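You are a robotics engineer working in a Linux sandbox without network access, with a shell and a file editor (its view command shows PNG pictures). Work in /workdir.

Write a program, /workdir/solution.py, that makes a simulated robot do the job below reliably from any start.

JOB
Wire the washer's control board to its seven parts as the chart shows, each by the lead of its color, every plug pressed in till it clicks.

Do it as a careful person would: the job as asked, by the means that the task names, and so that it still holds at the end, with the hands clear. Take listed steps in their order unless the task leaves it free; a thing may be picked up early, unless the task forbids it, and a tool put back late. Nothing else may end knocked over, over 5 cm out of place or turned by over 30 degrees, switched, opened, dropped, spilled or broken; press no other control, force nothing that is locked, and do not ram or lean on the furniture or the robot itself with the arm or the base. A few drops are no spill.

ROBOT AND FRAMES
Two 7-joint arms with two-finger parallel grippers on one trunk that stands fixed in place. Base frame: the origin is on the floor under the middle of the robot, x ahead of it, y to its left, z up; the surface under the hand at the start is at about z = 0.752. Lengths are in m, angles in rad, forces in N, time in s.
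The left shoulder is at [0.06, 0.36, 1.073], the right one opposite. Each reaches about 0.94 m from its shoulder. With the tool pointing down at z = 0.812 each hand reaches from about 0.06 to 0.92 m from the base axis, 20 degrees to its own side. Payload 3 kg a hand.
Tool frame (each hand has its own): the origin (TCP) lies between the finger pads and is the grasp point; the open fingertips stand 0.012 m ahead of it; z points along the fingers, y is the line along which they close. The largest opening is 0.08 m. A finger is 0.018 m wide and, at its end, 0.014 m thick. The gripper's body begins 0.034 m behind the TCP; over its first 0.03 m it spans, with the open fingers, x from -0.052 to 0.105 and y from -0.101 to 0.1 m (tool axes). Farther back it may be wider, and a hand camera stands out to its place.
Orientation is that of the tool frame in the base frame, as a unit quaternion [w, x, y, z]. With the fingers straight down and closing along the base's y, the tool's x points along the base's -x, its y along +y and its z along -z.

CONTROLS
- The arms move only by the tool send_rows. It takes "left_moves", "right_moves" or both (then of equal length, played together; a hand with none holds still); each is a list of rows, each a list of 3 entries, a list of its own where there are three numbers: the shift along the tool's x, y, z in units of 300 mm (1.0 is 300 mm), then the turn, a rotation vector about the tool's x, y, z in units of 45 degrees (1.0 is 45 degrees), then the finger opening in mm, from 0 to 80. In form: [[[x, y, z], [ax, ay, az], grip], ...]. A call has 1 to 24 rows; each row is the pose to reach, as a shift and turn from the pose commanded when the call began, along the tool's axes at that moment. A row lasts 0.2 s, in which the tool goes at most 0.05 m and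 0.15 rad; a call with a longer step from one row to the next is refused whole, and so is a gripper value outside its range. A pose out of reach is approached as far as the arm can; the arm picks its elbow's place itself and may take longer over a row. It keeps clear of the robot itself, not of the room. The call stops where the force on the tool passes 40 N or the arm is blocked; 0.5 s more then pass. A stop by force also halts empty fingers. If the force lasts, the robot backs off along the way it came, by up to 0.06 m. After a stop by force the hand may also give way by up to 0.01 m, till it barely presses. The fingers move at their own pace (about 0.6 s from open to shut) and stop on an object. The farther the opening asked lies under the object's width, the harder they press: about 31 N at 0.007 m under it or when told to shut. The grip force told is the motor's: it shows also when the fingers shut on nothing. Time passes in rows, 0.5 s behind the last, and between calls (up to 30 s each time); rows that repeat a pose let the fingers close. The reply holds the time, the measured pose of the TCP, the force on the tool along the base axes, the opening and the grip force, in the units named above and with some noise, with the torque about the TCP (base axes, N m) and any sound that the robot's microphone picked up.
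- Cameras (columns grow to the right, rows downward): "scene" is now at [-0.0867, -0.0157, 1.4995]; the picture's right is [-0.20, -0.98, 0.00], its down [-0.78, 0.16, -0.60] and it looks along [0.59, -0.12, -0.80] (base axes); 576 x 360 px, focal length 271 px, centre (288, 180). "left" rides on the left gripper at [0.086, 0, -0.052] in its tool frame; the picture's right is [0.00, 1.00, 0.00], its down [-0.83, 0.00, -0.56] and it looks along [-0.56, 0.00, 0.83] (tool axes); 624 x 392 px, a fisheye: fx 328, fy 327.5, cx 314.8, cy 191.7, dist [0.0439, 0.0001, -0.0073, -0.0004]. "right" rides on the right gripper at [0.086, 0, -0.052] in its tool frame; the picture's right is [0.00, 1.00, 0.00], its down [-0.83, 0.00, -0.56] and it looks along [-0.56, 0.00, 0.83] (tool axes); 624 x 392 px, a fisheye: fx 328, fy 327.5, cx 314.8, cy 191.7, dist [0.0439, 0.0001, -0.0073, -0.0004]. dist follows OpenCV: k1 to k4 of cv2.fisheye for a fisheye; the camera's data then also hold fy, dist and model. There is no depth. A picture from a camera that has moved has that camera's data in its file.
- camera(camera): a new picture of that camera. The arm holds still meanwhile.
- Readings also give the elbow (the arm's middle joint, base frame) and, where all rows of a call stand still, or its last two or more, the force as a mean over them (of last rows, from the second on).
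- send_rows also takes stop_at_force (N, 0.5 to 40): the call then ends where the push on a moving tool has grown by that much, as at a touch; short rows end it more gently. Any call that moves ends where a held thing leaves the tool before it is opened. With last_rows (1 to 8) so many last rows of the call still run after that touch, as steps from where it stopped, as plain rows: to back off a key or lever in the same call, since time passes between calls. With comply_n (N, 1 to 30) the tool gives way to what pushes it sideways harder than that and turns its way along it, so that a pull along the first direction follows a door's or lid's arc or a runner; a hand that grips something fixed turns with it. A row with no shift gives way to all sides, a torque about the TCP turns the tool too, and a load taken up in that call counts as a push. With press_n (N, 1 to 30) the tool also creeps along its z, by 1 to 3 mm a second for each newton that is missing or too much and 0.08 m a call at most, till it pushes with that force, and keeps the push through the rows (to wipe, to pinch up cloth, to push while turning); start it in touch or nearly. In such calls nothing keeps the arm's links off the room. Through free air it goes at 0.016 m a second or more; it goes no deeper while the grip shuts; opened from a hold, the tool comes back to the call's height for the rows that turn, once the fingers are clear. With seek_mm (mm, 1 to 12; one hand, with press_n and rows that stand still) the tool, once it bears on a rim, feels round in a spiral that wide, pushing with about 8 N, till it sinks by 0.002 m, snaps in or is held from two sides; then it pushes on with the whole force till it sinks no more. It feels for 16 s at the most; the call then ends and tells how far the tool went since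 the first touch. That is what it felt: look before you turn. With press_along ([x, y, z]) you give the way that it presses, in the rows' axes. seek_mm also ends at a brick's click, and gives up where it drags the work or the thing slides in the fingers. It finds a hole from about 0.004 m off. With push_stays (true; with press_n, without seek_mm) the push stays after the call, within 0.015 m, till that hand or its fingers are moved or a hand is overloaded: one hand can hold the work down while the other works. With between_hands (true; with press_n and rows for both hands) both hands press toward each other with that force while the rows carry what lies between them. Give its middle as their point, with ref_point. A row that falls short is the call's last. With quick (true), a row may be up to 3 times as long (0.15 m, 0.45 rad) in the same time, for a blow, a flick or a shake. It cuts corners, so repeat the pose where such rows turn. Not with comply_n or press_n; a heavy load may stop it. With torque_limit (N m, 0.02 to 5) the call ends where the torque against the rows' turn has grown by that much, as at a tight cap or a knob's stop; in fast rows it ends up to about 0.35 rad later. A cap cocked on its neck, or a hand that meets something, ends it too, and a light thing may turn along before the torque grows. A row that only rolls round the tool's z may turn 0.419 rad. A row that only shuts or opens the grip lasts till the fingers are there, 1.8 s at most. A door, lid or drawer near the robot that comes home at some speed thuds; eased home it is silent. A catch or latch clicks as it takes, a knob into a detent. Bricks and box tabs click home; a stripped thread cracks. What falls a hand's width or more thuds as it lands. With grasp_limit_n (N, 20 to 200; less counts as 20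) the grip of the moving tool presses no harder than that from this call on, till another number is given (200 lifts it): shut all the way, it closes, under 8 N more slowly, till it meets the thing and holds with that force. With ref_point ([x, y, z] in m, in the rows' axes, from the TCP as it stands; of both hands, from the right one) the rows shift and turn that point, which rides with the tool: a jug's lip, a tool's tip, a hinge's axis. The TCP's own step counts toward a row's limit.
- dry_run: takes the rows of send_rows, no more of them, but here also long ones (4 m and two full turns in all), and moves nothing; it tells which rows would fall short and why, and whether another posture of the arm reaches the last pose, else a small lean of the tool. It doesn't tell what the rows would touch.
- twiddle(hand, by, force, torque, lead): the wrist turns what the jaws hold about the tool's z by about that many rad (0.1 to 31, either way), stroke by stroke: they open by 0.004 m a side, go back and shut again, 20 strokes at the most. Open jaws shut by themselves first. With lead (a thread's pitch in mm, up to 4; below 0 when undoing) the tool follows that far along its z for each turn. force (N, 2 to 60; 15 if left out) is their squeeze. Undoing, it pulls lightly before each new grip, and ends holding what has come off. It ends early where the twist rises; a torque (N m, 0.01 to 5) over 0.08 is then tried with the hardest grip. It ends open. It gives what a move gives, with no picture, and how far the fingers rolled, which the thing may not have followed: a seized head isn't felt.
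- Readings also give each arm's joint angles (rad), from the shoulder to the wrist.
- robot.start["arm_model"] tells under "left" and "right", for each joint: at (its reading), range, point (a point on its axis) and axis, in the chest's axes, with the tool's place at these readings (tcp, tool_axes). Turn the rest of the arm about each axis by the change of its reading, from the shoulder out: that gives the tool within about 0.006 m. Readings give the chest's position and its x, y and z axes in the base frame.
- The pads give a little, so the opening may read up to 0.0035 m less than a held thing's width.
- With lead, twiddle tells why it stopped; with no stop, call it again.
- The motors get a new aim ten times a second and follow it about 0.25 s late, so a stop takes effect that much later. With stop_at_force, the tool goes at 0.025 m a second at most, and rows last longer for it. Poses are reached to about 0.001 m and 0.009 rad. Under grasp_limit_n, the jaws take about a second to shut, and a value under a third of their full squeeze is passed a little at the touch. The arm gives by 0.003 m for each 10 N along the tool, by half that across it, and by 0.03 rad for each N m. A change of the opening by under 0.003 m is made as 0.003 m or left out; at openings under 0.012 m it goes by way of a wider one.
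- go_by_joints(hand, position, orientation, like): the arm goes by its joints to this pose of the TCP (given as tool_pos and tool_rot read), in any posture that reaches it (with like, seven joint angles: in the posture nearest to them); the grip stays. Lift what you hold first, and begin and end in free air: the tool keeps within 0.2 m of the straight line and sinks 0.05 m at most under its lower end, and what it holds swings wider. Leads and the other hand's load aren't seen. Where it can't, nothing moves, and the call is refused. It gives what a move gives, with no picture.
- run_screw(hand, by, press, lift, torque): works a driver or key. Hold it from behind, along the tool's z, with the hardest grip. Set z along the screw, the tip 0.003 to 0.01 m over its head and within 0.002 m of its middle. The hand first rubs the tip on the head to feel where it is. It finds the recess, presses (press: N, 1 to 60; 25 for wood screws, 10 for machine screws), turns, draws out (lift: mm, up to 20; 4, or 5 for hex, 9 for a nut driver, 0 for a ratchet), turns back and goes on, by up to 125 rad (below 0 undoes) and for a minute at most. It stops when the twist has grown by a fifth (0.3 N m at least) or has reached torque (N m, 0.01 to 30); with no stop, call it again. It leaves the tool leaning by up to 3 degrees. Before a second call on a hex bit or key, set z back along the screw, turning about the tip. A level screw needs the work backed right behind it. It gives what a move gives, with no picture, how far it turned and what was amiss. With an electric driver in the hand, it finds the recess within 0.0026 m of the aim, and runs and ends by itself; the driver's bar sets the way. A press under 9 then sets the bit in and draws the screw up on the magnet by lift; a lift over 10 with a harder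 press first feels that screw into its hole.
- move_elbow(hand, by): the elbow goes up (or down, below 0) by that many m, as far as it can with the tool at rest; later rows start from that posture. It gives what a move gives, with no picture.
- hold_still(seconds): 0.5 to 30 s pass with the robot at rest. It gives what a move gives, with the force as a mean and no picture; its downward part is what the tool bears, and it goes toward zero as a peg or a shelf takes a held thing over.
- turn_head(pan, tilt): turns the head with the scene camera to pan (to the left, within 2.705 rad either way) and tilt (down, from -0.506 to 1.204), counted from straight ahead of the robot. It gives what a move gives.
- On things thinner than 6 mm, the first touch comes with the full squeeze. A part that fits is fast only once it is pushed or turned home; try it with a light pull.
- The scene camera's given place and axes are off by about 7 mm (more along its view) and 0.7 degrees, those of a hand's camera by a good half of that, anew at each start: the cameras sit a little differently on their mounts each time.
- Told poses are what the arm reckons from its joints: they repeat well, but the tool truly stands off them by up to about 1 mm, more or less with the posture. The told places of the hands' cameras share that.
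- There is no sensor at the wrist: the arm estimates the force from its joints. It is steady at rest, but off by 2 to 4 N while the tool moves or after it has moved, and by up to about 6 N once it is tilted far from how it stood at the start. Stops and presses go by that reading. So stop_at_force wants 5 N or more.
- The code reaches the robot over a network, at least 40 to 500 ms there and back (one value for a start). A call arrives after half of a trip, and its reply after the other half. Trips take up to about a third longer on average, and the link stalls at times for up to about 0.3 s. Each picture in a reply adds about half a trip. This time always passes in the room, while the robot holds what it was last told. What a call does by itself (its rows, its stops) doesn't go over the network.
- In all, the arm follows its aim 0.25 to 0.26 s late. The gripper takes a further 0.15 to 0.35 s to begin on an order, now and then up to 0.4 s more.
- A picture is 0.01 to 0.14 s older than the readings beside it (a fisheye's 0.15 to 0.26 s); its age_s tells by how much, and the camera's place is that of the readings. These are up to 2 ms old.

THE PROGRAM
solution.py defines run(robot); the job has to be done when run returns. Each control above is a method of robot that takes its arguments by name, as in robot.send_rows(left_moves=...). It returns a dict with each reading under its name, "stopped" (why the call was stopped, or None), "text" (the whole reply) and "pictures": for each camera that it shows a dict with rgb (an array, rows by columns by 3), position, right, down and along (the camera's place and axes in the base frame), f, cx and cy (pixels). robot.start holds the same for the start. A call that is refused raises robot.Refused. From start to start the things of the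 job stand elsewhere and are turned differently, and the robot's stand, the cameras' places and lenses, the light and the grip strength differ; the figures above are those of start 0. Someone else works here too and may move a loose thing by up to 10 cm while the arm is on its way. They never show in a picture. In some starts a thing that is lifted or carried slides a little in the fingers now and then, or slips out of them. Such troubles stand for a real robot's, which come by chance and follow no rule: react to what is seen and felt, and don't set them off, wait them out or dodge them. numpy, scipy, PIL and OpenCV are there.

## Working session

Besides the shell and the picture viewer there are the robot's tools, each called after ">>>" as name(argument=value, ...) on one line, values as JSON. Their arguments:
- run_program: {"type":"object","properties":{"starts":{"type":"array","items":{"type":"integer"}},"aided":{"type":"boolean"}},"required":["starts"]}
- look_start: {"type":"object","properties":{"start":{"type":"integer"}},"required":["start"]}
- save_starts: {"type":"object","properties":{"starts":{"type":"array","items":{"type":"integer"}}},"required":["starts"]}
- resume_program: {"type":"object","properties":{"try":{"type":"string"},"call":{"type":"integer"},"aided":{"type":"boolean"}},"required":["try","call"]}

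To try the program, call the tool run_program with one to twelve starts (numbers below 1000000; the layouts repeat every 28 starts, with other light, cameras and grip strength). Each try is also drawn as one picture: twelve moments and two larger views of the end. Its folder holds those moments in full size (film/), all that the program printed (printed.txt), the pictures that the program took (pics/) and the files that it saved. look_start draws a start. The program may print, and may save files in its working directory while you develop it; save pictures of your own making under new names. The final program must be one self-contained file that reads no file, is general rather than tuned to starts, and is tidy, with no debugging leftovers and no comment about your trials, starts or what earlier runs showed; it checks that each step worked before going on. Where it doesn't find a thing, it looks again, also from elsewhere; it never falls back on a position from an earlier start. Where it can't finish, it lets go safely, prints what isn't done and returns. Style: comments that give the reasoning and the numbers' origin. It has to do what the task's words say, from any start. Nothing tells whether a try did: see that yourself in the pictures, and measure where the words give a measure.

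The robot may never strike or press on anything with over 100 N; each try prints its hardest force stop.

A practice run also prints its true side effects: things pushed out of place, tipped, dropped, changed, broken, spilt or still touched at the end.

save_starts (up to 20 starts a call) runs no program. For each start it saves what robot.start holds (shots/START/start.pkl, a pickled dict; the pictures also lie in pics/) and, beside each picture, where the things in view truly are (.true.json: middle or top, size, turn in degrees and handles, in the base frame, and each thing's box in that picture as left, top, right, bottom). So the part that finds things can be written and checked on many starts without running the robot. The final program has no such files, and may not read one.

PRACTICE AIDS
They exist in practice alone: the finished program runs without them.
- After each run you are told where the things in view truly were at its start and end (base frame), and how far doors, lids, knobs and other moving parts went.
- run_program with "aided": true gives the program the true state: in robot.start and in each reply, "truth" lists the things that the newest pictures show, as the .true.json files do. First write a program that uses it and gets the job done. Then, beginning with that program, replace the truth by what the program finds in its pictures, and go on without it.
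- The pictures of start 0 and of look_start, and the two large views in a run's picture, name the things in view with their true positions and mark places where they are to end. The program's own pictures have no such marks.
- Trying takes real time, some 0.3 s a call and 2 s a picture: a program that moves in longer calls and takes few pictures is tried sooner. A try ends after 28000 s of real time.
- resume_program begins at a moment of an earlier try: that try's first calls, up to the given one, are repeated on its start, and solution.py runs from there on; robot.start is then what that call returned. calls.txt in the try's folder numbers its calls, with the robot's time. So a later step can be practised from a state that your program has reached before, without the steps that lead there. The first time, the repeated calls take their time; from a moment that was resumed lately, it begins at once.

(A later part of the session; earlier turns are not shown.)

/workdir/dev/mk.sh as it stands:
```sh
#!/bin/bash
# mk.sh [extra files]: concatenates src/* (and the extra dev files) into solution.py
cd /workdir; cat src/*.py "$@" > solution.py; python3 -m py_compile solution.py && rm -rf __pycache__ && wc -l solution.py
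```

>>> run_program(starts=[19,22,4,12,0,7], aided=true)

```text
start 19: the program ran to its end; ended at 2208 s after 1080 calls; force stops 0; side effects: none; picture: runs/033_start19/film.png
truly, at the start (base frame, m): yellow lead middle [0.57, 0.269, 0.743]; yellow plug middle [0.582, 0.166, 0.748], turned -71.0 degrees; yellow plug middle [0.622, 0.18, 0.748], turned -69.0 degrees; red lead middle [0.523, -0.481, 0.743]; red plug middle [0.527, -0.377, 0.748], turned -106.0 degrees; red plug middle [0.568, -0.387, 0.748], turned -107.0 degrees; purple lead middle [0.412, -0.441, 0.743]; purple plug middle [0.394, -0.338, 0.748], turned -91.0 degrees; purple plug middle [0.436, -0.339, 0.748], turned -88.0 degrees; blue lead middle [0.43, 0.315, 0.743]; blue plug middle [0.426, 0.211, 0.748], turned -83.0 degrees; blue plug middle [0.467, 0.218, 0.748], turned -58.0 degrees; green lead middle [0.719, 0.278, 0.743]; green plug middle [0.682, 0.181, 0.748], turned -98.0 degrees; green plug middle [0.723, 0.174, 0.748], turned -102.0 degrees; orange lead middle [0.478, 0.264, 0.745]
truly, at the end (base frame, m): yellow lead middle [0.587, 0.038, 0.801]; yellow plug middle [0.505, -0.016, 0.784], turned -180.0 degrees; yellow plug middle [0.66, 0.086, 0.804], turned 180.0 degrees; red lead middle [0.605, -0.058, 0.832]; red plug middle [0.505, -0.058, 0.784], turned 0.0 degrees; red plug middle [0.66, 0.024, 0.804], turned 0.0 degrees; purple lead middle [0.593, 0.026, 0.815]; purple plug middle [0.505, 0.026, 0.784], turned 180.0 degrees; purple plug middle [0.66, -0.038, 0.804], turned 0.0 degrees; blue lead middle [0.573, -0.079, 0.829]; blue plug middle [0.66, -0.1, 0.804], turned 0.0 degrees; blue plug middle [0.505, -0.142, 0.784], turned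 0.0 degrees; green lead middle [0.578, -0.15, 0.821]; green plug middle [0.505, -0.226, 0.784], turned 180.0 degrees; green plug middle [0.66, -0.162, 0.804], turned -179.0 degrees; orange lead middle [0.579, -0.187, 0.804]
All seven leads are plugged in.
Steps that failed on the way: 6. Plugs that slipped from the fingers: 0. Touches of an arm on the room: 0.

start 22: the program ran to its end; ended at 2142 s after 1165 calls; force stops 0; side effects: none; picture: runs/033_start22/film.png
truly, at the start (base frame, m): yellow lead middle [0.722, 0.302, 0.743]; yellow plug middle [0.683, 0.206, 0.748], turned -100.0 degrees; yellow plug middle [0.725, 0.199, 0.748], turned -98.0 degrees; red lead middle [0.625, -0.491, 0.743]; red plug middle [0.622, -0.387, 0.748], turned -103.0 degrees; red plug middle [0.664, -0.395, 0.748], turned -104.0 degrees; purple lead middle [0.556, -0.515, 0.743]; purple plug middle [0.542, -0.412, 0.748], turned -94.0 degrees; purple plug middle [0.584, -0.414, 0.748], turned -91.0 degrees; blue lead middle [0.512, 0.309, 0.743]; blue plug middle [0.489, 0.208, 0.748], turned -94.0 degrees; blue plug middle [0.531, 0.207, 0.748], turned -90.0 degrees; green lead middle [0.884, 0.261, 0.743]; green plug middle [0.853, 0.162, 0.748], turned -95.0 degrees; green plug middle [0.894, 0.158, 0.748], turned -99.0 degrees; orange lead middle [0.6, 0.299, 0.743]
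truly, at the end (base frame, m): yellow lead middle [0.673, 0.057, 0.799]; yellow plug middle [0.605, -0.016, 0.784], turned -179.0 degrees; yellow plug middle [0.76, 0.086, 0.804], turned 0.0 degrees; red lead middle [0.676, -0.011, 0.799]; red plug middle [0.76, 0.024, 0.804], turned -180.0 degrees; red plug middle [0.605, -0.058, 0.784], turned -180.0 degrees; purple lead middle [0.689, -0.012, 0.802]; purple plug middle [0.605, 0.026, 0.784], turned 0.0 degrees; purple plug middle [0.76, -0.038, 0.804], turned 0.0 degrees; blue lead middle [0.685, -0.137, 0.798]; blue plug middle [0.76, -0.1, 0.804], turned 0.0 degrees; blue plug middle [0.605, -0.142, 0.784], turned 0.0 degrees; green lead middle [0.698, -0.23, 0.825]; green plug middle [0.605, -0.226, 0.784], turned 0.0 degrees; green plug middle [0.76, -0.162, 0.804], turned 180.0 degrees; orange lead middle [0.665, -0.176, 0.816]
All seven leads are plugged in.
Steps that failed on the way: 9. Plugs that slipped from the fingers: 0. Touches of an arm on the room: 0.

start 4: the program ran to its end; ended at 2257 s after 1140 calls; force stops 0; side effects: none; picture: runs/033_start4/film.png
truly, at the start (base frame, m): yellow lead middle [0.461, 0.43, 0.743]; yellow plug middle [0.442, 0.328, 0.748], turned -88.0 degrees; yellow plug middle [0.484, 0.329, 0.748], turned -86.0 degrees; red lead middle [0.39, -0.33, 0.743]; red plug middle [0.386, -0.226, 0.748], turned -101.0 degrees; red plug middle [0.427, -0.232, 0.748], turned -103.0 degrees; purple lead middle [0.309, -0.33, 0.743]; purple plug middle [0.295, -0.228, 0.748], turned -94.0 degrees; purple plug middle [0.337, -0.23, 0.748], turned -91.0 degrees; blue lead middle [0.324, 0.434, 0.744]; blue plug middle [0.265, 0.35, 0.748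], turned -146.0 degrees; blue plug middle [0.303, 0.332, 0.748], turned -129.0 degrees; green lead middle [0.58, 0.415, 0.743]; green plug middle [0.532, 0.323, 0.748], turned -104.0 degrees; green plug middle [0.573, 0.311, 0.748], turned -108.0 degrees; orange lead middle [0.367, 0.438, 0.744]
truly, at the end (base frame, m): yellow lead middle [0.413, 0.22, 0.835]; yellow plug middle [0.355, 0.134, 0.784], turned 0.0 degrees; yellow plug middle [0.51, 0.236, 0.805], turned 0.0 degrees; red lead middle [0.456, 0.096, 0.807]; red plug middle [0.355, 0.092, 0.784], turned 0.0 degrees; red plug middle [0.51, 0.174, 0.804], turned 0.0 degrees; purple lead middle [0.429, 0.14, 0.862]; purple plug middle [0.51, 0.112, 0.804], turned 180.0 degrees; purple plug middle [0.355, 0.176, 0.784], turned 0.0 degrees; blue lead middle [0.447, 0.022, 0.799]; blue plug middle [0.355, 0.008, 0.784], turned 180.0 degrees; blue plug middle [0.51, 0.05, 0.804], turned -180.0 degrees; green lead middle [0.446, -0.038, 0.814]; green plug middle [0.355, -0.076, 0.784], turned 0.0 degrees; green plug middle [0.51, -0.012, 0.804], turned 1.0 degrees; orange lead middle [0.432, -0.018, 0.797]
All seven leads are plugged in.
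Steps that failed on the way: 3. Plugs that slipped from the fingers: 0. Touches of an arm on the room: 0.

start 12: the program ran to its end; ended at 2275 s after 1081 calls; force stops 0; side effects: none; picture: runs/033_start12/film.png
truly, at the start (base frame, m): yellow lead middle [0.662, 0.325, 0.744]; yellow plug middle [0.635, 0.229, 0.748], turned -74.0 degrees; yellow plug middle [0.677, 0.219, 0.748], turned -52.0 degrees; red lead middle [0.654, -0.475, 0.745]; red plug middle [0.583, -0.397, 0.748], turned -58.0 degrees; red plug middle [0.62, -0.379, 0.748], turned -63.0 degrees; purple lead middle [0.491, -0.483, 0.743]; purple plug middle [0.459, -0.384, 0.748], turned -84.0 degrees; purple plug middle [0.501, -0.38, 0.748], turned -81.0 degrees; blue lead middle [0.467, 0.281, 0.743]; blue plug middle [0.438, 0.182, 0.748], turned -98.0 degrees; blue plug middle [0.479, 0.178, 0.748], turned -94.0 degrees; green lead middle [0.7, 0.335, 0.744]; green plug middle [0.721, 0.233, 0.748], turned -69.0 degrees; green plug middle [0.753, 0.247, 0.748], turned -52.0 degrees; orange lead middle [0.548, 0.292, 0.743]
truly, at the end (base frame, m): yellow lead middle [0.638, 0.022, 0.798]; yellow plug middle [0.71, 0.086, 0.804], turned 0.0 degrees; yellow plug middle [0.555, -0.016, 0.784], turned 0.0 degrees; red lead middle [0.635, -0.024, 0.799]; red plug middle [0.555, -0.058, 0.784], turned 180.0 degrees; red plug middle [0.71, 0.024, 0.804], turned 180.0 degrees; purple lead middle [0.637, 0.035, 0.832]; purple plug middle [0.555, 0.026, 0.784], turned 0.0 degrees; purple plug middle [0.71, -0.038, 0.804], turned 0.0 degrees; blue lead middle [0.635, -0.139, 0.799]; blue plug middle [0.71, -0.1, 0.804], turned 0.0 degrees; blue plug middle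 [0.555, -0.142, 0.784], turned 0.0 degrees; green lead middle [0.629, -0.16, 0.808]; green plug middle [0.555, -0.226, 0.784], turned -180.0 degrees; green plug middle [0.71, -0.162, 0.804], turned 0.0 degrees; orange lead middle [0.623, -0.19, 0.809]
All seven leads are plugged in.
Steps that failed on the way: 12. Plugs that slipped from the fingers: 0. Touches of an arm on the room: 0.

start 0: the program ran to its end; ended at 2841 s after 1294 calls; force stops 0; side effects: none; picture: runs/033_start0/film.png
truly, at the start (base frame, m): yellow lead middle [0.547, 0.31, 0.745]; yellow plug middle [0.547, 0.206, 0.748], turned -78.0 degrees; yellow plug middle [0.586, 0.215, 0.748], turned -138.0 degrees; red lead middle [0.578, -0.47, 0.743]; red plug middle [0.507, -0.392, 0.748], turned -65.0 degrees; red plug middle [0.544, -0.373, 0.748], turned -66.0 degrees; purple lead middle [0.377, -0.509, 0.743]; purple plug middle [0.342, -0.411, 0.748], turned -82.0 degrees; purple plug middle [0.383, -0.405, 0.748], turned -79.0 degrees; blue lead middle [0.355, 0.284, 0.743]; blue plug middle [0.365, 0.181, 0.748], turned -75.0 degrees; blue plug middle [0.405, 0.193, 0.748], turned -72.0 degrees; green lead middle [0.725, 0.278, 0.743]; green plug middle [0.656, 0.2, 0.748], turned -119.0 degrees; green plug middle [0.692, 0.179, 0.748], turned -123.0 degrees; orange lead middle [0.521, 0.31, 0.744]
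truly, at the end (base frame, m): yellow lead middle [0.513, 0.061, 0.827]; yellow plug middle [0.61, 0.086, 0.804], turned 180.0 degrees; yellow plug middle [0.455, -0.016, 0.784], turned 0.0 degrees; red lead middle [0.555, -0.059, 0.826]; red plug middle [0.455, -0.058, 0.784], turned 0.0 degrees; red plug middle [0.61, 0.024, 0.804], turned 0.0 degrees; purple lead middle [0.539, -0.011, 0.803]; purple plug middle [0.455, 0.026, 0.784], turned 0.0 degrees; purple plug middle [0.61, -0.038, 0.804], turned 0.0 degrees; blue lead middle [0.529, -0.115, 0.802]; blue plug middle [0.61, -0.1, 0.804], turned -1.0 degrees; blue plug middle [0.455, -0.142, 0.784], turned 0.0 degrees; green lead middle [0.55, -0.194, 0.808]; green plug middle [0.455, -0.226, 0.785], turned 1.0 degrees; green plug middle [0.61, -0.162, 0.804], turned 0.0 degrees; orange lead middle [0.557, -0.129, 0.831]
All seven leads are plugged in.
Steps that failed on the way: 9. Plugs that slipped from the fingers: 0. Touches of an arm on the room: 0.

start 7: the program ran to its end; ended at 2141 s after 1108 calls; force stops 0; side effects: none; picture: runs/033_start7/film.png
truly, at the start (base frame, m): yellow lead middle [0.73, 0.367, 0.743]; yellow plug middle [0.69, 0.271, 0.748], turned -100.0 degrees; yellow plug middle [0.732, 0.263, 0.748], turned -98.0 degrees; red lead middle [0.651, -0.404, 0.743]; red plug middle [0.619, -0.305, 0.748], turned -86.0 degrees; red plug middle [0.661, -0.3, 0.748], turned -87.0 degrees; purple lead middle [0.507, -0.261, 0.743]; purple plug middle [0.489, -0.159, 0.748], turned -92.0 degrees; purple plug middle [0.531, -0.16, 0.748], turned -89.0 degrees; blue lead middle [0.549, 0.376, 0.745]; blue plug middle [0.498, 0.285, 0.748], turned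 -103.0 degrees; blue plug middle [0.535, 0.274, 0.748], turned -107.0 degrees; green lead middle [0.869, 0.384, 0.743]; green plug middle [0.816, 0.295, 0.748], turned -108.0 degrees; green plug middle [0.856, 0.281, 0.748], turned -112.0 degrees; orange lead middle [0.575, 0.369, 0.745]
truly, at the end (base frame, m): yellow lead middle [0.69, 0.124, 0.801]; yellow plug middle [0.605, 0.084, 0.784], turned -180.0 degrees; yellow plug middle [0.76, 0.186, 0.804], turned -180.0 degrees; red lead middle [0.706, 0.047, 0.806]; red plug middle [0.605, 0.042, 0.784], turned 0.0 degrees; red plug middle [0.76, 0.124, 0.804], turned 0.0 degrees; purple lead middle [0.686, 0.082, 0.799]; purple plug middle [0.605, 0.126, 0.784], turned 180.0 degrees; purple plug middle [0.76, 0.062, 0.804], turned -179.0 degrees; blue lead middle [0.685, -0.04, 0.833]; blue plug middle [0.76, 0.0, 0.804], turned 0.0 degrees; blue plug middle [0.605, -0.042, 0.784], turned 0.0 degrees; green lead middle [0.679, -0.05, 0.821]; green plug middle [0.605, -0.126, 0.784], turned -180.0 degrees; green plug middle [0.76, -0.062, 0.804], turned -180.0 degrees; orange lead middle [0.667, -0.084, 0.831]
All seven leads are plugged in.
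Steps that failed on the way: 9. Plugs that slipped from the fingers: 0. Touches of an arm on the room: 0.
```

```bash
cd /workdir; grep -c " let_hang [lr]" runs/033_start*/log.txt; grep -h TROUBLE runs/033_start*/log.txt | sed 's/^.*TROUBLE//' | sed 's/by 0.*//' | sort | uniq -c | sort -rn; echo; grep -h -A14 " let_hang [lr]" runs/033_start*/log.txt | grep -E "play|stopped: s" | cut -c1-200 | head -40
```

```text
runs/033_start0/log.txt:11
runs/033_start12/log.txt:9
runs/033_start19/log.txt:10
runs/033_start22/log.txt:11
runs/033_start4/log.txt:10
runs/033_start7/log.txt:11
     19  in catch : the hanging plug cannot be reached
      2  in take : something lies in the fingers' way
      2  in pick : something lies in the fingers' way
      2  in insert : the plug did not click
      2  in catch : no plug hangs there
      1  in straighten : the nose was missed

 243.7 #124    send_rows ['r'] stopped: stopped in row 16 (right hand): TOUCH heard: None [-1. -1. -0.] [ 4. -2.  1.] []
 243.7 #124    play right miss [ 0.3 -0.1  8.9] [ 0.  0. -0.]
 575.5 #279    send_rows ['l'] stopped: stopped in row 16 (left hand): TOUCH heard: None [-1.  0.  0.] [ 0. -2.  0.] []
 575.5 #279    play left miss [-0.6  0.2  9.6] [-0.     0.002  0.006]
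 579.7 #280    send_rows ['l'] stopped: stopped in row 8 (left hand): SANK heard: snap [-0. -1.  0.] [ 1. -2. -0.] ['the left tool went since the first touch: [-0.0003, 0.0001, -0.0068]']
2164.4 #1029    send_rows ['l'] stopped: stopped in row 17 (left hand): TOUCH heard: None [ 1. -1.  2.] [ 1. -3. -1.] []
2164.4 #1029    play left miss [0.7 0.1 5.8] [-0.004  0.004 -0.   ]
2173.1 #1030    send_rows ['l'] stopped: stopped in row 8 (left hand): SANK heard: snap [-2.  2.  2.] [ 0. -2.  1.] ['the left tool went since the first touch: [0.0008, -0.0002, -0.0061]']
 616.6 #311    send_rows ['l'] stopped: stopped in row 15 (left hand): TOUCH heard: None [ 0. -1.  0.] [-1.  0.  2.] []
 616.6 #311    play left miss [ 0.  -0.2 10.1] [ 0.006  0.004 -0.001]
1459.6 #719    send_rows ['r'] stopped: stopped in row 15 (right hand): TOUCH heard: None [-1. -1. -1.] [-2.  2.  3.] []
1459.6 #719    play right miss [ 0.7 -0.   8.3] [-0.002 -0.002  0.003]
 874.3 #468    send_rows ['l'] stopped: stopped in row 13 (left hand): TOUCH heard: None [-0.  2.  2.] [ 1. -0.  0.] []
 874.3 #468    play left miss [-0.5  0.2 14.7] [0.004 0.002 0.001]
 875.6 #469    send_rows ['l'] stopped: stopped in row 3 (left hand): TOUCH heard: None [-0.  2.  1.] [ 1. -1.  0.] []
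 875.6 #469    play left miss [-0.6  0.2 14.7] [0.004 0.002 0.001]
1491.9 #801    send_rows ['r'] stopped: stopped in row 13 (right hand): TOUCH heard: None [-2.  2.  4.] [ 2. -2. -1.] []
1491.9 #801    play right miss [-0.2 -0.1 15. ] [ 0.     0.004 -0.003]
1361.9 #711    send_rows ['r'] stopped: stopped in row 16 (right hand): TOUCH heard: None [ 1.  4. -1.] [0. 2. 0.] []
1361.9 #711    play right miss [0.5 0.2 9.4] [ 0.004  0.    -0.004]
1365.5 #712    send_rows ['r'] stopped: stopped in row 8 (right hand): SANK heard: None [ 2.  4. -1.] [-1.  1. -0.] ['the right tool went since the first touch: [0.0002, 0.0001, -0.0071]']
```

```bash
cd /workdir && dev/mk.sh && cp solution.py keep/solution034.py && grep -n -i -E "truth|open\(|pickle|debug|trial|start [0-9]|earlier run" solution.py; awk 'length>120' solution.py | wc -l
```

```text
1478 solution.py
0
```

>>> run_program(starts=[2016,2017,2023,2028,2029,2031,2032,2033,2036,2037,2038,2039])

```text
start 2016: the program ran to its end; ended at 2243 s after 1120 calls; force stops 0; side effects: none; picture: runs/034_start2016/film.png
truly, at the start (base frame, m): yellow lead middle [0.547, 0.31, 0.745]; yellow plug middle [0.547, 0.206, 0.748], turned -78.0 degrees; yellow plug middle [0.586, 0.215, 0.748], turned -138.0 degrees; red lead middle [0.578, -0.47, 0.743]; red plug middle [0.507, -0.392, 0.748], turned -65.0 degrees; red plug middle [0.544, -0.373, 0.748], turned -66.0 degrees; purple lead middle [0.377, -0.509, 0.743]; purple plug middle [0.342, -0.411, 0.748], turned -82.0 degrees; purple plug middle [0.383, -0.405, 0.748], turned -79.0 degrees; blue lead middle [0.355, 0.284, 0.743]; blue plug middle [0.365, 0.181, 0.748], turned -75.0 degrees; blue plug middle [0.405, 0.193, 0.748], turned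 -72.0 degrees; green lead middle [0.725, 0.278, 0.743]; green plug middle [0.656, 0.2, 0.748], turned -119.0 degrees; green plug middle [0.692, 0.179, 0.748], turned -123.0 degrees; orange lead middle [0.521, 0.31, 0.744]
truly, at the end (base frame, m): yellow lead middle [0.521, 0.058, 0.803]; yellow plug middle [0.455, -0.016, 0.784], turned -180.0 degrees; yellow plug middle [0.61, 0.086, 0.804], turned 0.0 degrees; red lead middle [0.55, -0.044, 0.804]; red plug middle [0.455, -0.058, 0.784], turned 0.0 degrees; red plug middle [0.61, 0.024, 0.804], turned 180.0 degrees; purple lead middle [0.52, -0.043, 0.823]; purple plug middle [0.455, 0.026, 0.784], turned 0.0 degrees; purple plug middle [0.61, -0.038, 0.804], turned 180.0 degrees; blue lead middle [0.54, -0.151, 0.804]; blue plug middle [0.61, -0.1, 0.804], turned 0.0 degrees; blue plug middle [0.455, -0.142, 0.784], turned 180.0 degrees; green lead middle [0.527, -0.163, 0.801]; green plug middle [0.455, -0.226, 0.784], turned -180.0 degrees; green plug middle [0.61, -0.162, 0.804], turned 0.0 degrees; orange lead middle [0.553, -0.135, 0.836]
All seven leads are plugged in.
Steps that failed on the way: 8. Plugs that slipped from the fingers: 0. Touches of an arm on the room: 1.

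start 2017: the program ran to its end; ended at 1426 s after 823 calls; force stops 1, the hardest at 64 N; side effects: none; picture: runs/034_start2017/film.png
truly, at the start (base frame, m): yellow lead middle [0.674, 0.418, 0.743]; yellow plug middle [0.63, 0.324, 0.748], turned -103.0 degrees; yellow plug middle [0.671, 0.315, 0.748], turned -101.0 degrees; red lead middle [0.541, -0.405, 0.745]; red plug middle [0.575, -0.307, 0.748], turned -123.0 degrees; red plug middle [0.612, -0.329, 0.748], turned -119.0 degrees; purple lead middle [0.545, -0.396, 0.744]; purple plug middle [0.478, -0.318, 0.748], turned -64.0 degrees; purple plug middle [0.516, -0.295, 0.748], turned 118.0 degrees; blue lead middle [0.516, 0.375, 0.743]; blue plug middle [0.462, 0.287, 0.748], turned -112.0 degrees; blue plug middle [0.501, 0.272, 0.748], turned -109.0 degrees; green lead middle [0.863, 0.367, 0.743]; green plug middle [0.803, 0.282, 0.748], turned -112.0 degrees; green plug middle [0.842, 0.265, 0.748], turned -116.0 degrees; orange lead middle [0.592, 0.371, 0.743]
truly, at the end (base frame, m): yellow lead middle [0.617, 0.163, 0.812]; yellow plug middle [0.555, 0.084, 0.784], turned -180.0 degrees; yellow plug middle [0.71, 0.186, 0.804], turned -1.0 degrees; red lead middle [0.647, 0.059, 0.798]; red plug middle [0.555, 0.042, 0.784], turned 0.0 degrees; red plug middle [0.71, 0.124, 0.804], turned -180.0 degrees; purple lead middle [0.648, 0.13, 0.821]; purple plug middle [0.71, 0.062, 0.804], turned -180.0 degrees; purple plug middle [0.555, 0.126, 0.784], turned 0.0 degrees; blue lead middle [0.642, -0.058, 0.81]; blue plug middle [0.71, 0.0, 0.804], turned 0.0 degrees; blue plug middle [0.555, -0.042, 0.784], turned 180.0 degrees; green lead middle [0.628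, -0.062, 0.807]; green plug middle [0.555, -0.126, 0.784], turned -180.0 degrees; green plug middle [0.71, -0.062, 0.804], turned 0.0 degrees; orange lead middle [0.616, -0.084, 0.812]
All seven leads are plugged in.
Steps that failed on the way: 2. Plugs that slipped from the fingers: 0. Touches of an arm on the room: 0.

start 2023: the program ran to its end; ended at 1743 s after 988 calls; force stops 0; side effects: none; picture: runs/034_start2023/film.png
truly, at the start (base frame, m): yellow lead middle [0.73, 0.366, 0.743]; yellow plug middle [0.691, 0.271, 0.748], turned -100.0 degrees; yellow plug middle [0.732, 0.263, 0.748], turned -98.0 degrees; red lead middle [0.651, -0.404, 0.743]; red plug middle [0.619, -0.305, 0.748], turned -86.0 degrees; red plug middle [0.661, -0.301, 0.748], turned -87.0 degrees; purple lead middle [0.507, -0.261, 0.743]; purple plug middle [0.489, -0.159, 0.748], turned -92.0 degrees; purple plug middle [0.531, -0.16, 0.748], turned -89.0 degrees; blue lead middle [0.549, 0.376, 0.745]; blue plug middle [0.498, 0.285, 0.748], turned -103.0 degrees; blue plug middle [0.536, 0.274, 0.748], turned -107.0 degrees; green lead middle [0.869, 0.384, 0.743]; green plug middle [0.817, 0.294, 0.748], turned -108.0 degrees; green plug middle [0.856, 0.281, 0.748], turned -112.0 degrees; orange lead middle [0.575, 0.368, 0.745]
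truly, at the end (base frame, m): yellow lead middle [0.668, 0.161, 0.813]; yellow plug middle [0.76, 0.186, 0.804], turned 180.0 degrees; yellow plug middle [0.605, 0.084, 0.784], turned 0.0 degrees; red lead middle [0.694, 0.061, 0.798]; red plug middle [0.605, 0.042, 0.784], turned -1.0 degrees; red plug middle [0.76, 0.124, 0.804], turned -180.0 degrees; purple lead middle [0.678, 0.061, 0.812]; purple plug middle [0.605, 0.126, 0.784], turned 0.0 degrees; purple plug middle [0.76, 0.062, 0.804], turned 180.0 degrees; blue lead middle [0.696, -0.061, 0.824]; blue plug middle [0.76, 0.0, 0.804], turned 0.0 degrees; blue plug middle [0.605, -0.042, 0.784], turned 179.0 degrees; green lead middle [0.681, -0.068, 0.798]; green plug middle [0.605, -0.126, 0.784], turned -180.0 degrees; green plug middle [0.76, -0.062, 0.804], turned 0.0 degrees; orange lead middle [0.669, -0.082, 0.817]
All seven leads are plugged in.
Steps that failed on the way: 6. Plugs that slipped from the fingers: 3. Touches of an arm on the room: 0.

start 2028: the program ran to its end; ended at 1917 s after 1032 calls; force stops 0; side effects: wb black lead a on the floor; wb black lead b on the floor; picture: runs/034_start2028/film.png
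truly, at the start (base frame, m): yellow lead middle [0.662, 0.325, 0.744]; yellow plug middle [0.635, 0.229, 0.748], turned -74.0 degrees; yellow plug middle [0.677, 0.219, 0.748], turned -52.0 degrees; red lead middle [0.654, -0.475, 0.745]; red plug middle [0.583, -0.397, 0.748], turned -58.0 degrees; red plug middle [0.62, -0.379, 0.748], turned -63.0 degrees; purple lead middle [0.491, -0.483, 0.743]; purple plug middle [0.459, -0.384, 0.748], turned -84.0 degrees; purple plug middle [0.501, -0.38, 0.748], turned -81.0 degrees; blue lead middle [0.467, 0.281, 0.743]; blue plug middle [0.438, 0.182, 0.748], turned -98.0 degrees; blue plug middle [0.479, 0.178, 0.748], turned -94.0 degrees; green lead middle [0.7, 0.335, 0.744]; green plug middle [0.721, 0.233, 0.748], turned -69.0 degrees; green plug middle [0.753, 0.247, 0.748], turned -52.0 degrees; orange lead middle [0.548, 0.292, 0.743]
truly, at the end (base frame, m): yellow lead middle [0.649, 0.007, 0.812]; yellow plug middle [0.71, 0.086, 0.804], turned 0.0 degrees; yellow plug middle [0.555, -0.016, 0.784], turned 179.0 degrees; red lead middle [0.65, -0.044, 0.805]; red plug middle [0.555, -0.058, 0.784], turned 0.0 degrees; red plug middle [0.71, 0.024, 0.804], turned -180.0 degrees; purple lead middle [0.62, -0.042, 0.822]; purple plug middle [0.555, 0.026, 0.784], turned 0.0 degrees; purple plug middle [0.71, -0.038, 0.804], turned -180.0 degrees; blue lead middle [0.641, -0.158, 0.81]; blue plug middle [0.71, -0.1, 0.804], turned 0.0 degrees; blue plug middle [0.555, -0.142, 0.784], turned 180.0 degrees; green lead middle [0.627, -0.161, 0.808]; green plug middle [0.555, -0.226, 0.784], turned -180.0 degrees; green plug middle [0.71, -0.162, 0.804], turned -1.0 degrees; orange lead middle [0.65, -0.14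, 0.811]
Not done: these leads are not plugged in at both ends: black
Steps that failed on the way: 4. Plugs that slipped from the fingers: 0. Touches of an arm on the room: 0.

start 2029: the program ran to its end; ended at 2030 s after 993 calls; force stops 0; side effects: none; picture: runs/034_start2029/film.png
truly, at the start (base frame, m): yellow lead middle [0.614, 0.312, 0.744]; yellow plug middle [0.585, 0.222, 0.748], turned -103.0 degrees; yellow plug middle [0.622, 0.201, 0.748], turned -89.0 degrees; red lead middle [0.567, -0.503, 0.743]; red plug middle [0.53, -0.407, 0.748], turned -78.0 degrees; red plug middle [0.571, -0.399, 0.748], turned -95.0 degrees; purple lead middle [0.4, -0.421, 0.743]; purple plug middle [0.39, -0.317, 0.748], turned -96.0 degrees; purple plug middle [0.432, -0.322, 0.748], turned -93.0 degrees; blue lead middle [0.441, 0.297, 0.744]; blue plug middle [0.397, 0.201, 0.748], turned -120.0 degrees; blue plug middle [0.442, 0.195, 0.748], turned -104.0 degrees; green lead middle [0.644, 0.309, 0.745]; green plug middle [0.677, 0.204, 0.748], turned -165.0 degrees; green plug middle [0.706, 0.236, 0.748], turned -73.0 degrees; orange lead middle [0.445, 0.208, 0.743]
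truly, at the end (base frame, m): yellow lead middle [0.589, 0.014, 0.81]; yellow plug middle [0.505, -0.016, 0.784], turned 0.0 degrees; yellow plug middle [0.66, 0.086, 0.804], turned -180.0 degrees; red lead middle [0.599, -0.043, 0.804]; red plug middle [0.505, -0.058, 0.784], turned 0.0 degrees; red plug middle [0.66, 0.024, 0.804], turned -180.0 degrees; purple lead middle [0.596, 0.028, 0.808]; purple plug middle [0.66, -0.038, 0.804], turned 179.0 degrees; purple plug middle [0.505, 0.026, 0.784], turned 0.0 degrees; blue lead middle [0.595, -0.157, 0.812]; blue plug middle [0.66, -0.1, 0.804], turned 1.0 degrees; blue plug middle [0.505, -0.142, 0.784], turned 180.0 degrees; green lead middle [0.583, -0.156, 0.82]; green plug middle [0.505, -0.226, 0.784], turned -180.0 degrees; green plug middle [0.66, -0.162, 0.804], turned 0.0 degrees; orange lead middle [0.604, -0.128, 0.834]
All seven leads are plugged in.
Steps that failed on the way: 7. Plugs that slipped from the fingers: 0. Touches of an arm on the room: 0.

start 2031: the program ran to its end; ended at 1259 s after 749 calls; force stops 0; side effects: none; picture: runs/034_start2031/film.png
truly, at the start (base frame, m): yellow lead middle [0.669, 0.339, 0.743]; yellow plug middle [0.637, 0.241, 0.748], turned -96.0 degrees; yellow plug middle [0.678, 0.236, 0.748], turned -94.0 degrees; red lead middle [0.647, -0.416, 0.743]; red plug middle [0.58, -0.336, 0.748], turned -65.0 degrees; red plug middle [0.618, -0.317, 0.748], turned -66.0 degrees; purple lead middle [0.51, -0.425, 0.743]; purple plug middle [0.484, -0.325, 0.748], turned -87.0 degrees; purple plug middle [0.526, -0.322, 0.748], turned -84.0 degrees; blue lead middle [0.467, 0.358, 0.743]; blue plug middle [0.491, 0.257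, 0.748], turned -67.0 degrees; blue plug middle [0.529, 0.275, 0.748], turned -123.0 degrees; green lead middle [0.732, 0.371, 0.743]; green plug middle [0.727, 0.267, 0.748], turned -80.0 degrees; green plug middle [0.769, 0.274, 0.748], turned -84.0 degrees; orange lead middle [0.56, 0.322, 0.743]
truly, at the end (base frame, m): yellow lead middle [0.65, 0.056, 0.813]; yellow plug middle [0.71, 0.136, 0.804], turned 1.0 degrees; yellow plug middle [0.555, 0.034, 0.784], turned 180.0 degrees; red lead middle [0.653, 0.007, 0.823]; red plug middle [0.555, -0.008, 0.784], turned 0.0 degrees; red plug middle [0.71, 0.074, 0.804], turned -179.0 degrees; purple lead middle [0.646, 0.082, 0.83]; purple plug middle [0.71, 0.012, 0.804], turned -180.0 degrees; purple plug middle [0.555, 0.076, 0.784], turned 0.0 degrees; blue lead middle [0.628, -0.043, 0.8]; blue plug middle [0.555, -0.092, 0.784], turned -180.0 degrees; blue plug middle [0.71, -0.05, 0.804], turned 0.0 degrees; green lead middle [0.648, -0.183, 0.828]; green plug middle [0.71, -0.112, 0.804], turned 0.0 degrees; green plug middle [0.555, -0.176, 0.784], turned -180.0 degrees; orange lead middle [0.65, -0.088, 0.832]
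All seven leads are plugged in.
Steps that failed on the way: 0. Plugs that slipped from the fingers: 0. Touches of an arm on the room: 0.

start 2032: the program ran to its end; ended at 1338 s after 757 calls; force stops 0; side effects: none; picture: runs/034_start2032/film.png
truly, at the start (base frame, m): yellow lead middle [0.6, 0.285, 0.743]; yellow plug middle [0.58, 0.183, 0.748], turned -89.0 degrees; yellow plug middle [0.622, 0.184, 0.748], turned -87.0 degrees; red lead middle [0.61, -0.51, 0.743]; red plug middle [0.553, -0.424, 0.748], turned -71.0 degrees; red plug middle [0.592, -0.408, 0.748], turned -72.0 degrees; purple lead middle [0.415, -0.454, 0.743]; purple plug middle [0.388, -0.354, 0.748], turned -87.0 degrees; purple plug middle [0.43, -0.351, 0.748], turned -84.0 degrees; blue lead middle [0.443, 0.296, 0.743]; blue plug middle [0.408, 0.198, 0.748], turned -100.0 degrees; blue plug middle [0.449, 0.192, 0.748], turned -97.0 degrees; green lead middle [0.695, 0.293, 0.743]; green plug middle [0.692, 0.189, 0.748], turned -78.0 degrees; green plug middle [0.733, 0.196, 0.748], turned -83.0 degrees; orange lead middle [0.534, 0.305, 0.743]
truly, at the end (base frame, m): yellow lead middle [0.6, 0.005, 0.815]; yellow plug middle [0.66, 0.086, 0.804], turned 1.0 degrees; yellow plug middle [0.505, -0.016, 0.784], turned -180.0 degrees; red lead middle [0.6, -0.044, 0.804]; red plug middle [0.505, -0.058, 0.784], turned 0.0 degrees; red plug middle [0.66, 0.024, 0.804], turned -179.0 degrees; purple lead middle [0.569, -0.041, 0.824]; purple plug middle [0.505, 0.026, 0.784], turned 0.0 degrees; purple plug middle [0.66, -0.038, 0.804], turned -180.0 degrees; blue lead middle [0.595, -0.16, 0.824]; blue plug middle [0.66, -0.1, 0.804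], turned 0.0 degrees; blue plug middle [0.505, -0.142, 0.784], turned -180.0 degrees; green lead middle [0.576, -0.163, 0.802]; green plug middle [0.505, -0.226, 0.784], turned -180.0 degrees; green plug middle [0.66, -0.162, 0.804], turned 0.0 degrees; orange lead middle [0.602, -0.141, 0.807]
All seven leads are plugged in.
Steps that failed on the way: 0. Plugs that slipped from the fingers: 0. Touches of an arm on the room: 0.

start 2033: the program ran to its end; ended at 2146 s after 1227 calls; force stops 0; side effects: none; picture: runs/034_start2033/film.png
truly, at the start (base frame, m): yellow lead middle [0.572, 0.305, 0.744]; yellow plug middle [0.543, 0.205, 0.748], turned -71.0 degrees; yellow plug middle [0.586, 0.203, 0.748], turned -95.0 degrees; red lead middle [0.497, -0.516, 0.744]; red plug middle [0.508, -0.414, 0.748], turned -107.0 degrees; red plug middle [0.547, -0.423, 0.748], turned -127.0 degrees; purple lead middle [0.443, -0.489, 0.744]; purple plug middle [0.401, -0.393, 0.748], turned 133.0 degrees; purple plug middle [0.442, -0.385, 0.748], turned -170.0 degrees; blue lead middle [0.377, 0.272, 0.743]; blue plug middle [0.368, 0.169, 0.748], turned -86.0 degrees; blue plug middle [0.41, 0.174, 0.748], turned -83.0 degrees; green lead middle [0.611, 0.288, 0.744]; green plug middle [0.634, 0.186, 0.748], turned -116.0 degrees; green plug middle [0.671, 0.204, 0.748], turned -147.0 degrees; orange lead middle [0.477, 0.304, 0.743]
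truly, at the end (base frame, m): yellow lead middle [0.515, 0.059, 0.826]; yellow plug middle [0.455, -0.016, 0.784], turned -180.0 degrees; yellow plug middle [0.61, 0.086, 0.804], turned 0.0 degrees; red lead middle [0.553, -0.04, 0.796]; red plug middle [0.455, -0.058, 0.784], turned 0.0 degrees; red plug middle [0.61, 0.024, 0.804], turned -180.0 degrees; purple lead middle [0.543, 0.036, 0.767]; purple plug middle [0.529, -0.079, 0.763], turned 166.0 degrees; purple plug middle [0.543, -0.042, 0.76], turned 176.0 degrees; blue lead middle [0.542, -0.158, 0.811]; blue plug middle [0.61, -0.1, 0.804], turned 0.0 degrees; blue plug middle [0.455, -0.142, 0.784], turned 180.0 degrees; green lead middle [0.527, -0.161, 0.808]; green plug middle [0.455, -0.226, 0.784], turned -180.0 degrees; green plug middle [0.61, -0.162, 0.804], turned 0.0 degrees; orange lead middle [0.514, -0.185, 0.815]
Not done: these leads are not plugged in at both ends: purple
Steps that failed on the way: 18. Plugs that slipped from the fingers: 0. Touches of an arm on the room: 0.

start 2036: the program ran to its end; ended at 1804 s after 869 calls; force stops 1, the hardest at 40 N; side effects: none; picture: runs/034_start2036/film.png
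truly, at the start (base frame, m): yellow lead middle [0.542, 0.398, 0.743]; yellow plug middle [0.495, 0.305, 0.748], turned -105.0 degrees; yellow plug middle [0.536, 0.294, 0.748], turned -103.0 degrees; red lead middle [0.494, -0.414, 0.744]; red plug middle [0.435, -0.328, 0.748], turned -56.0 degrees; red plug middle [0.474, -0.312, 0.748], turned -67.0 degrees; purple lead middle [0.307, -0.409, 0.743]; purple plug middle [0.326, -0.307, 0.748], turned -113.0 degrees; purple plug middle [0.365, -0.323, 0.748], turned -109.0 degrees; blue lead middle [0.376, 0.394, 0.744]; blue plug middle [0.318, 0.314, 0.748], turned -122.0 degrees; blue plug middle [0.349, 0.29, 0.748], turned -115.0 degrees; green lead middle [0.767, 0.259, 0.743]; green plug middle [0.71, 0.172, 0.748], turned -110.0 degrees; green plug middle [0.749, 0.156, 0.748], turned -114.0 degrees; orange lead middle [0.405, 0.374, 0.744]
truly, at the end (base frame, m): yellow lead middle [0.497, 0.108, 0.807]; yellow plug middle [0.56, 0.186, 0.804], turned 0.0 degrees; yellow plug middle [0.405, 0.084, 0.784], turned -180.0 degrees; red lead middle [0.477, 0.112, 0.811]; red plug middle [0.56, 0.124, 0.804], turned 180.0 degrees; red plug middle [0.405, 0.042, 0.784], turned 1.0 degrees; purple lead middle [0.498, 0.131, 0.831]; purple plug middle [0.56, 0.062, 0.804], turned 179.0 degrees; purple plug middle [0.405, 0.126, 0.784], turned 0.0 degrees; blue lead middle [0.496, -0.054, 0.807]; blue plug middle [0.56, 0.0, 0.804], turned 0.0 degrees; blue plug middle [0.405, -0.042, 0.784], turned 179.0 degrees; green lead middle [0.474, -0.057, 0.817]; green plug middle [0.405, -0.126, 0.784], turned -180.0 degrees; green plug middle [0.56, -0.062, 0.804], turned 0.0 degrees; orange lead middle [0.502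, -0.035, 0.834]
All seven leads are plugged in.
Steps that failed on the way: 2. Plugs that slipped from the fingers: 0. Touches of an arm on the room: 0.

start 2037: the program ran to its end; ended at 1311 s after 801 calls; force stops 0; side effects: none; picture: runs/034_start2037/film.png
truly, at the start (base frame, m): yellow lead middle [0.582, 0.285, 0.744]; yellow plug middle [0.588, 0.186, 0.748], turned -51.0 degrees; yellow plug middle [0.627, 0.189, 0.748], turned 17.0 degrees; red lead middle [0.53, -0.493, 0.743]; red plug middle [0.541, -0.39, 0.748], turned -110.0 degrees; red plug middle [0.581, -0.403, 0.748], turned -111.0 degrees; purple lead middle [0.46, -0.515, 0.743]; purple plug middle [0.427, -0.416, 0.748], turned -83.0 degrees; purple plug middle [0.468, -0.411, 0.748], turned -80.0 degrees; blue lead middle [0.411, 0.313, 0.743]; blue plug middle [0.426, 0.21, 0.748], turned -73.0 degrees; blue plug middle [0.466, 0.224, 0.748], turned -69.0 degrees; green lead middle [0.768, 0.234, 0.743]; green plug middle [0.765, 0.13, 0.748], turned -79.0 degrees; green plug middle [0.806, 0.137, 0.748], turned -83.0 degrees; orange lead middle [0.532, 0.269, 0.744]
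truly, at the end (base frame, m): yellow lead middle [0.565, 0.064, 0.818]; yellow plug middle [0.505, -0.016, 0.784], turned -180.0 degrees; yellow plug middle [0.66, 0.086, 0.804], turned 0.0 degrees; red lead middle [0.566, 0.016, 0.831]; red plug middle [0.66, 0.024, 0.804], turned -180.0 degrees; red plug middle [0.505, -0.058, 0.784], turned 1.0 degrees; purple lead middle [0.57, -0.041, 0.821]; purple plug middle [0.505, 0.026, 0.784], turned 0.0 degrees; purple plug middle [0.66, -0.038, 0.804], turned -180.0 degrees; blue lead middle [0.595, -0.16, 0.822]; blue plug middle [0.66, -0.1, 0.804], turned 0.0 degrees; blue plug middle [0.505, -0.142, 0.784], turned -180.0 degrees; green lead middle [0.577, -0.164, 0.801]; green plug middle [0.505, -0.226, 0.784], turned -180.0 degrees; green plug middle [0.66, -0.162, 0.804], turned 0.0 degrees; orange lead middle [0.563, -0.185, 0.826]
All seven leads are plugged in.
Steps that failed on the way: 0. Plugs that slipped from the fingers: 0. Touches of an arm on the room: 0.

start 2038: the program ran to its end; ended at 1445 s after 787 calls; force stops 0; side effects: none; picture: runs/034_start2038/film.png
truly, at the start (base frame, m): yellow lead middle [0.722, 0.302, 0.743]; yellow plug middle [0.683, 0.206, 0.748], turned -100.0 degrees; yellow plug middle [0.725, 0.199, 0.748], turned -98.0 degrees; red lead middle [0.625, -0.491, 0.743]; red plug middle [0.622, -0.387, 0.748], turned -103.0 degrees; red plug middle [0.664, -0.395, 0.748], turned -104.0 degrees; purple lead middle [0.556, -0.515, 0.743]; purple plug middle [0.542, -0.412, 0.748], turned -94.0 degrees; purple plug middle [0.584, -0.414, 0.748], turned -91.0 degrees; blue lead middle [0.512, 0.309, 0.743]; blue plug middle [0.489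, 0.208, 0.748], turned -94.0 degrees; blue plug middle [0.531, 0.207, 0.748], turned -90.0 degrees; green lead middle [0.884, 0.261, 0.743]; green plug middle [0.853, 0.162, 0.748], turned -95.0 degrees; green plug middle [0.894, 0.158, 0.748], turned -99.0 degrees; orange lead middle [0.6, 0.299, 0.743]
truly, at the end (base frame, m): yellow lead middle [0.666, 0.063, 0.815]; yellow plug middle [0.605, -0.016, 0.784], turned -180.0 degrees; yellow plug middle [0.76, 0.086, 0.804], turned 0.0 degrees; red lead middle [0.665, 0.015, 0.827]; red plug middle [0.76, 0.024, 0.804], turned -179.0 degrees; red plug middle [0.605, -0.058, 0.784], turned 0.0 degrees; purple lead middle [0.695, 0.035, 0.835]; purple plug middle [0.76, -0.038, 0.804], turned 180.0 degrees; purple plug middle [0.605, 0.026, 0.784], turned 0.0 degrees; blue lead middle [0.692, -0.157, 0.809]; blue plug middle [0.76, -0.1, 0.804], turned 0.0 degrees; blue plug middle [0.605, -0.142, 0.784], turned 180.0 degrees; green lead middle [0.677, -0.161, 0.808]; green plug middle [0.605, -0.226, 0.784], turned -180.0 degrees; green plug middle [0.76, -0.162, 0.804], turned 0.0 degrees; orange lead middle [0.661, -0.186, 0.82]
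All seven leads are plugged in.
Steps that failed on the way: 0. Plugs that slipped from the fingers: 0. Touches of an arm on the room: 0.

start 2039: the program ran to its end; ended at 1447 s after 789 calls; force stops 0; side effects: none; picture: runs/034_start2039/film.png
truly, at the start (base frame, m): yellow lead middle [0.488, 0.339, 0.745]; yellow plug middle [0.495, 0.24, 0.748], turned -92.0 degrees; yellow plug middle [0.535, 0.243, 0.748], turned 92.0 degrees; red lead middle [0.441, -0.447, 0.743]; red plug middle [0.423, -0.345, 0.748], turned -94.0 degrees; red plug middle [0.465, -0.346, 0.748], turned -95.0 degrees; purple lead middle [0.304, -0.42, 0.743]; purple plug middle [0.306, -0.316, 0.748], turned -103.0 degrees; purple plug middle [0.347, -0.325, 0.748], turned -99.0 degrees; blue lead middle [0.326, 0.231, 0.743]; blue plug middle [0.289, 0.134, 0.748], turned -102.0 degrees; blue plug middle [0.33, 0.127, 0.748], turned -99.0 degrees; green lead middle [0.656, 0.319, 0.743]; green plug middle [0.629, 0.219, 0.748], turned -92.0 degrees; green plug middle [0.671, 0.216, 0.748], turned -96.0 degrees; orange lead middle [0.432, 0.342, 0.744]
truly, at the end (base frame, m): yellow lead middle [0.464, 0.115, 0.816]; yellow plug middle [0.405, 0.034, 0.784], turned -180.0 degrees; yellow plug middle [0.56, 0.136, 0.804], turned 0.0 degrees; red lead middle [0.502, 0.009, 0.824]; red plug middle [0.405, -0.008, 0.784], turned 0.0 degrees; red plug middle [0.56, 0.074, 0.804], turned 180.0 degrees; purple lead middle [0.497, 0.081, 0.831]; purple plug middle [0.56, 0.012, 0.804], turned -180.0 degrees; purple plug middle [0.405, 0.076, 0.784], turned 0.0 degrees; blue lead middle [0.478, -0.042, 0.8]; blue plug middle [0.405, -0.092,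 0.784], turned -180.0 degrees; blue plug middle [0.56, -0.05, 0.804], turned 0.0 degrees; green lead middle [0.477, -0.114, 0.801]; green plug middle [0.405, -0.176, 0.784], turned -180.0 degrees; green plug middle [0.56, -0.112, 0.804], turned 0.0 degrees; orange lead middle [0.502, -0.086, 0.826]
All seven leads are plugged in.
Steps that failed on the way: 0. Plugs that slipped from the fingers: 0. Touches of an arm on the room: 0.
```

```bash
cd /workdir; ls runs/034_start2028 runs/034_start2028/film; ls runs/034_start2028/pics | wc -l; ls runs/034_start2028/pics | head -8; head -5 runs/034_start2028/calls.txt | cut -c1-400; cat dev/pics.py dev/mont.py dev/ends.py
```

```text
runs/034_start2028:
calls.txt
film
film.png
pics
printed.txt
solution.py

runs/034_start2028/film:
00_0s.png
01_44s.png
02_98s.png
03_183s.png
04_289s.png
05_449s.png
06_650s.png
07_806s.png
08_993s.png
09_1291s.png
10_1596s.png
11_1917s.png
410
000_left.json
000_left.png
000_right.json
000_right.png
000_scene.json
000_scene.png
005_scene.json
005_scene.png
1 1.2 s go_by_joints
2 3.5 s send_rows
3 5.5 s send_rows
4 5.7 s camera
5 9.1 s send_rows
# pics.py run cols scale name... ; name like right53 or right53:x0,y0,x1,y1 (after flipping)
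import sys,glob,cv2,numpy as np
run,cols,sc=sys.argv[1],int(sys.argv[2]),float(sys.argv[3])
files={h:sorted(glob.glob(f'/workdir/runs/{run}/pics/*_{h}.png'),key=lambda f:(len(f),f)) for h in ('left','right','scene')}
ims=[];box=None
for a in sys.argv[4:]:
    if ',' in a: box=[int(x) for x in a.split(',')]; continue
    if a=='all': box=None; continue
    h=a.rstrip('-0123456789'); im=cv2.imread(files[h][int(a[len(h):])])
    if h!='scene': im=im[::-1,::-1].copy()
    if box: im=im[box[1]:box[3],box[0]:box[2]]
    im=cv2.resize(im,None,fx=sc,fy=sc,interpolation=cv2.INTER_CUBIC if sc>=1 else cv2.INTER_AREA)
    cv2.putText(im,a,(3,12),0,0.45,(255,0,255),1); ims.append(im)
H=max(i.shape[0] for i in ims);W=max(i.shape[1] for i in ims)
ims=[cv2.copyMakeBorder(i,0,H-i.shape[0],0,W-i.shape[1],0) for i in ims]
while len(ims)%cols: ims.append(np.zeros_like(ims[0]))
cv2.imwrite('/workdir/v/a.png',np.vstack([np.hstack(ims[i:i+cols]) for i in range(0,len(ims),cols)]))
import sys,cv2,numpy as np
# mont.py out cols scale files...
out,cols,sc=sys.argv[1],int(sys.argv[2]),float(sys.argv[3])
ims=[]
for f in sys.argv[4:]:
    im=cv2.imread(f)
    if 'left' in f or 'right' in f: im=im[::-1,::-1].copy()
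    im=cv2.resize(im,None,fx=sc,fy=sc,interpolation=cv2.INTER_CUBIC if sc>=1 else cv2.INTER_AREA)
    cv2.putText(im,f.split('/')[-1][:-4],(3,12),0,0.45,(255,0,255),1); ims.append(im)
H=max(i.shape[0] for i in ims);W=max(i.shape[1] for i in ims)
ims=[cv2.copyMakeBorder(i,0,H-i.shape[0],0,W-i.shape[1],0) for i in ims]
while len(ims)%cols: ims.append(np.zeros_like(ims[0]))
cv2.imwrite(out,np.vstack([np.hstack(ims[i:i+cols]) for i in range(0,len(ims),cols)]))
# ends.py RUN: the last left-hand picture of each start
import sys,glob,cv2,numpy as np
ims=[]
for d in sorted(glob.glob(f'/workdir/runs/{sys.argv[1]}_start*')):
    im=cv2.imread(sorted(glob.glob(d+'/pics/*_right.png'),key=lambda f:(len(f),f))[-1])[::-1,::-1][70:370,20:520].copy()
    cv2.putText(im,d.split('start')[1],(3,16),0,.6,(255,0,255),2); ims.append(im)
while len(ims)%3: ims.append(np.zeros_like(ims[0]))
cv2.imwrite('/workdir/v/a.png',np.vstack([np.hstack(ims[i:i+3]) for i in range(0,len(ims),3)]))
```

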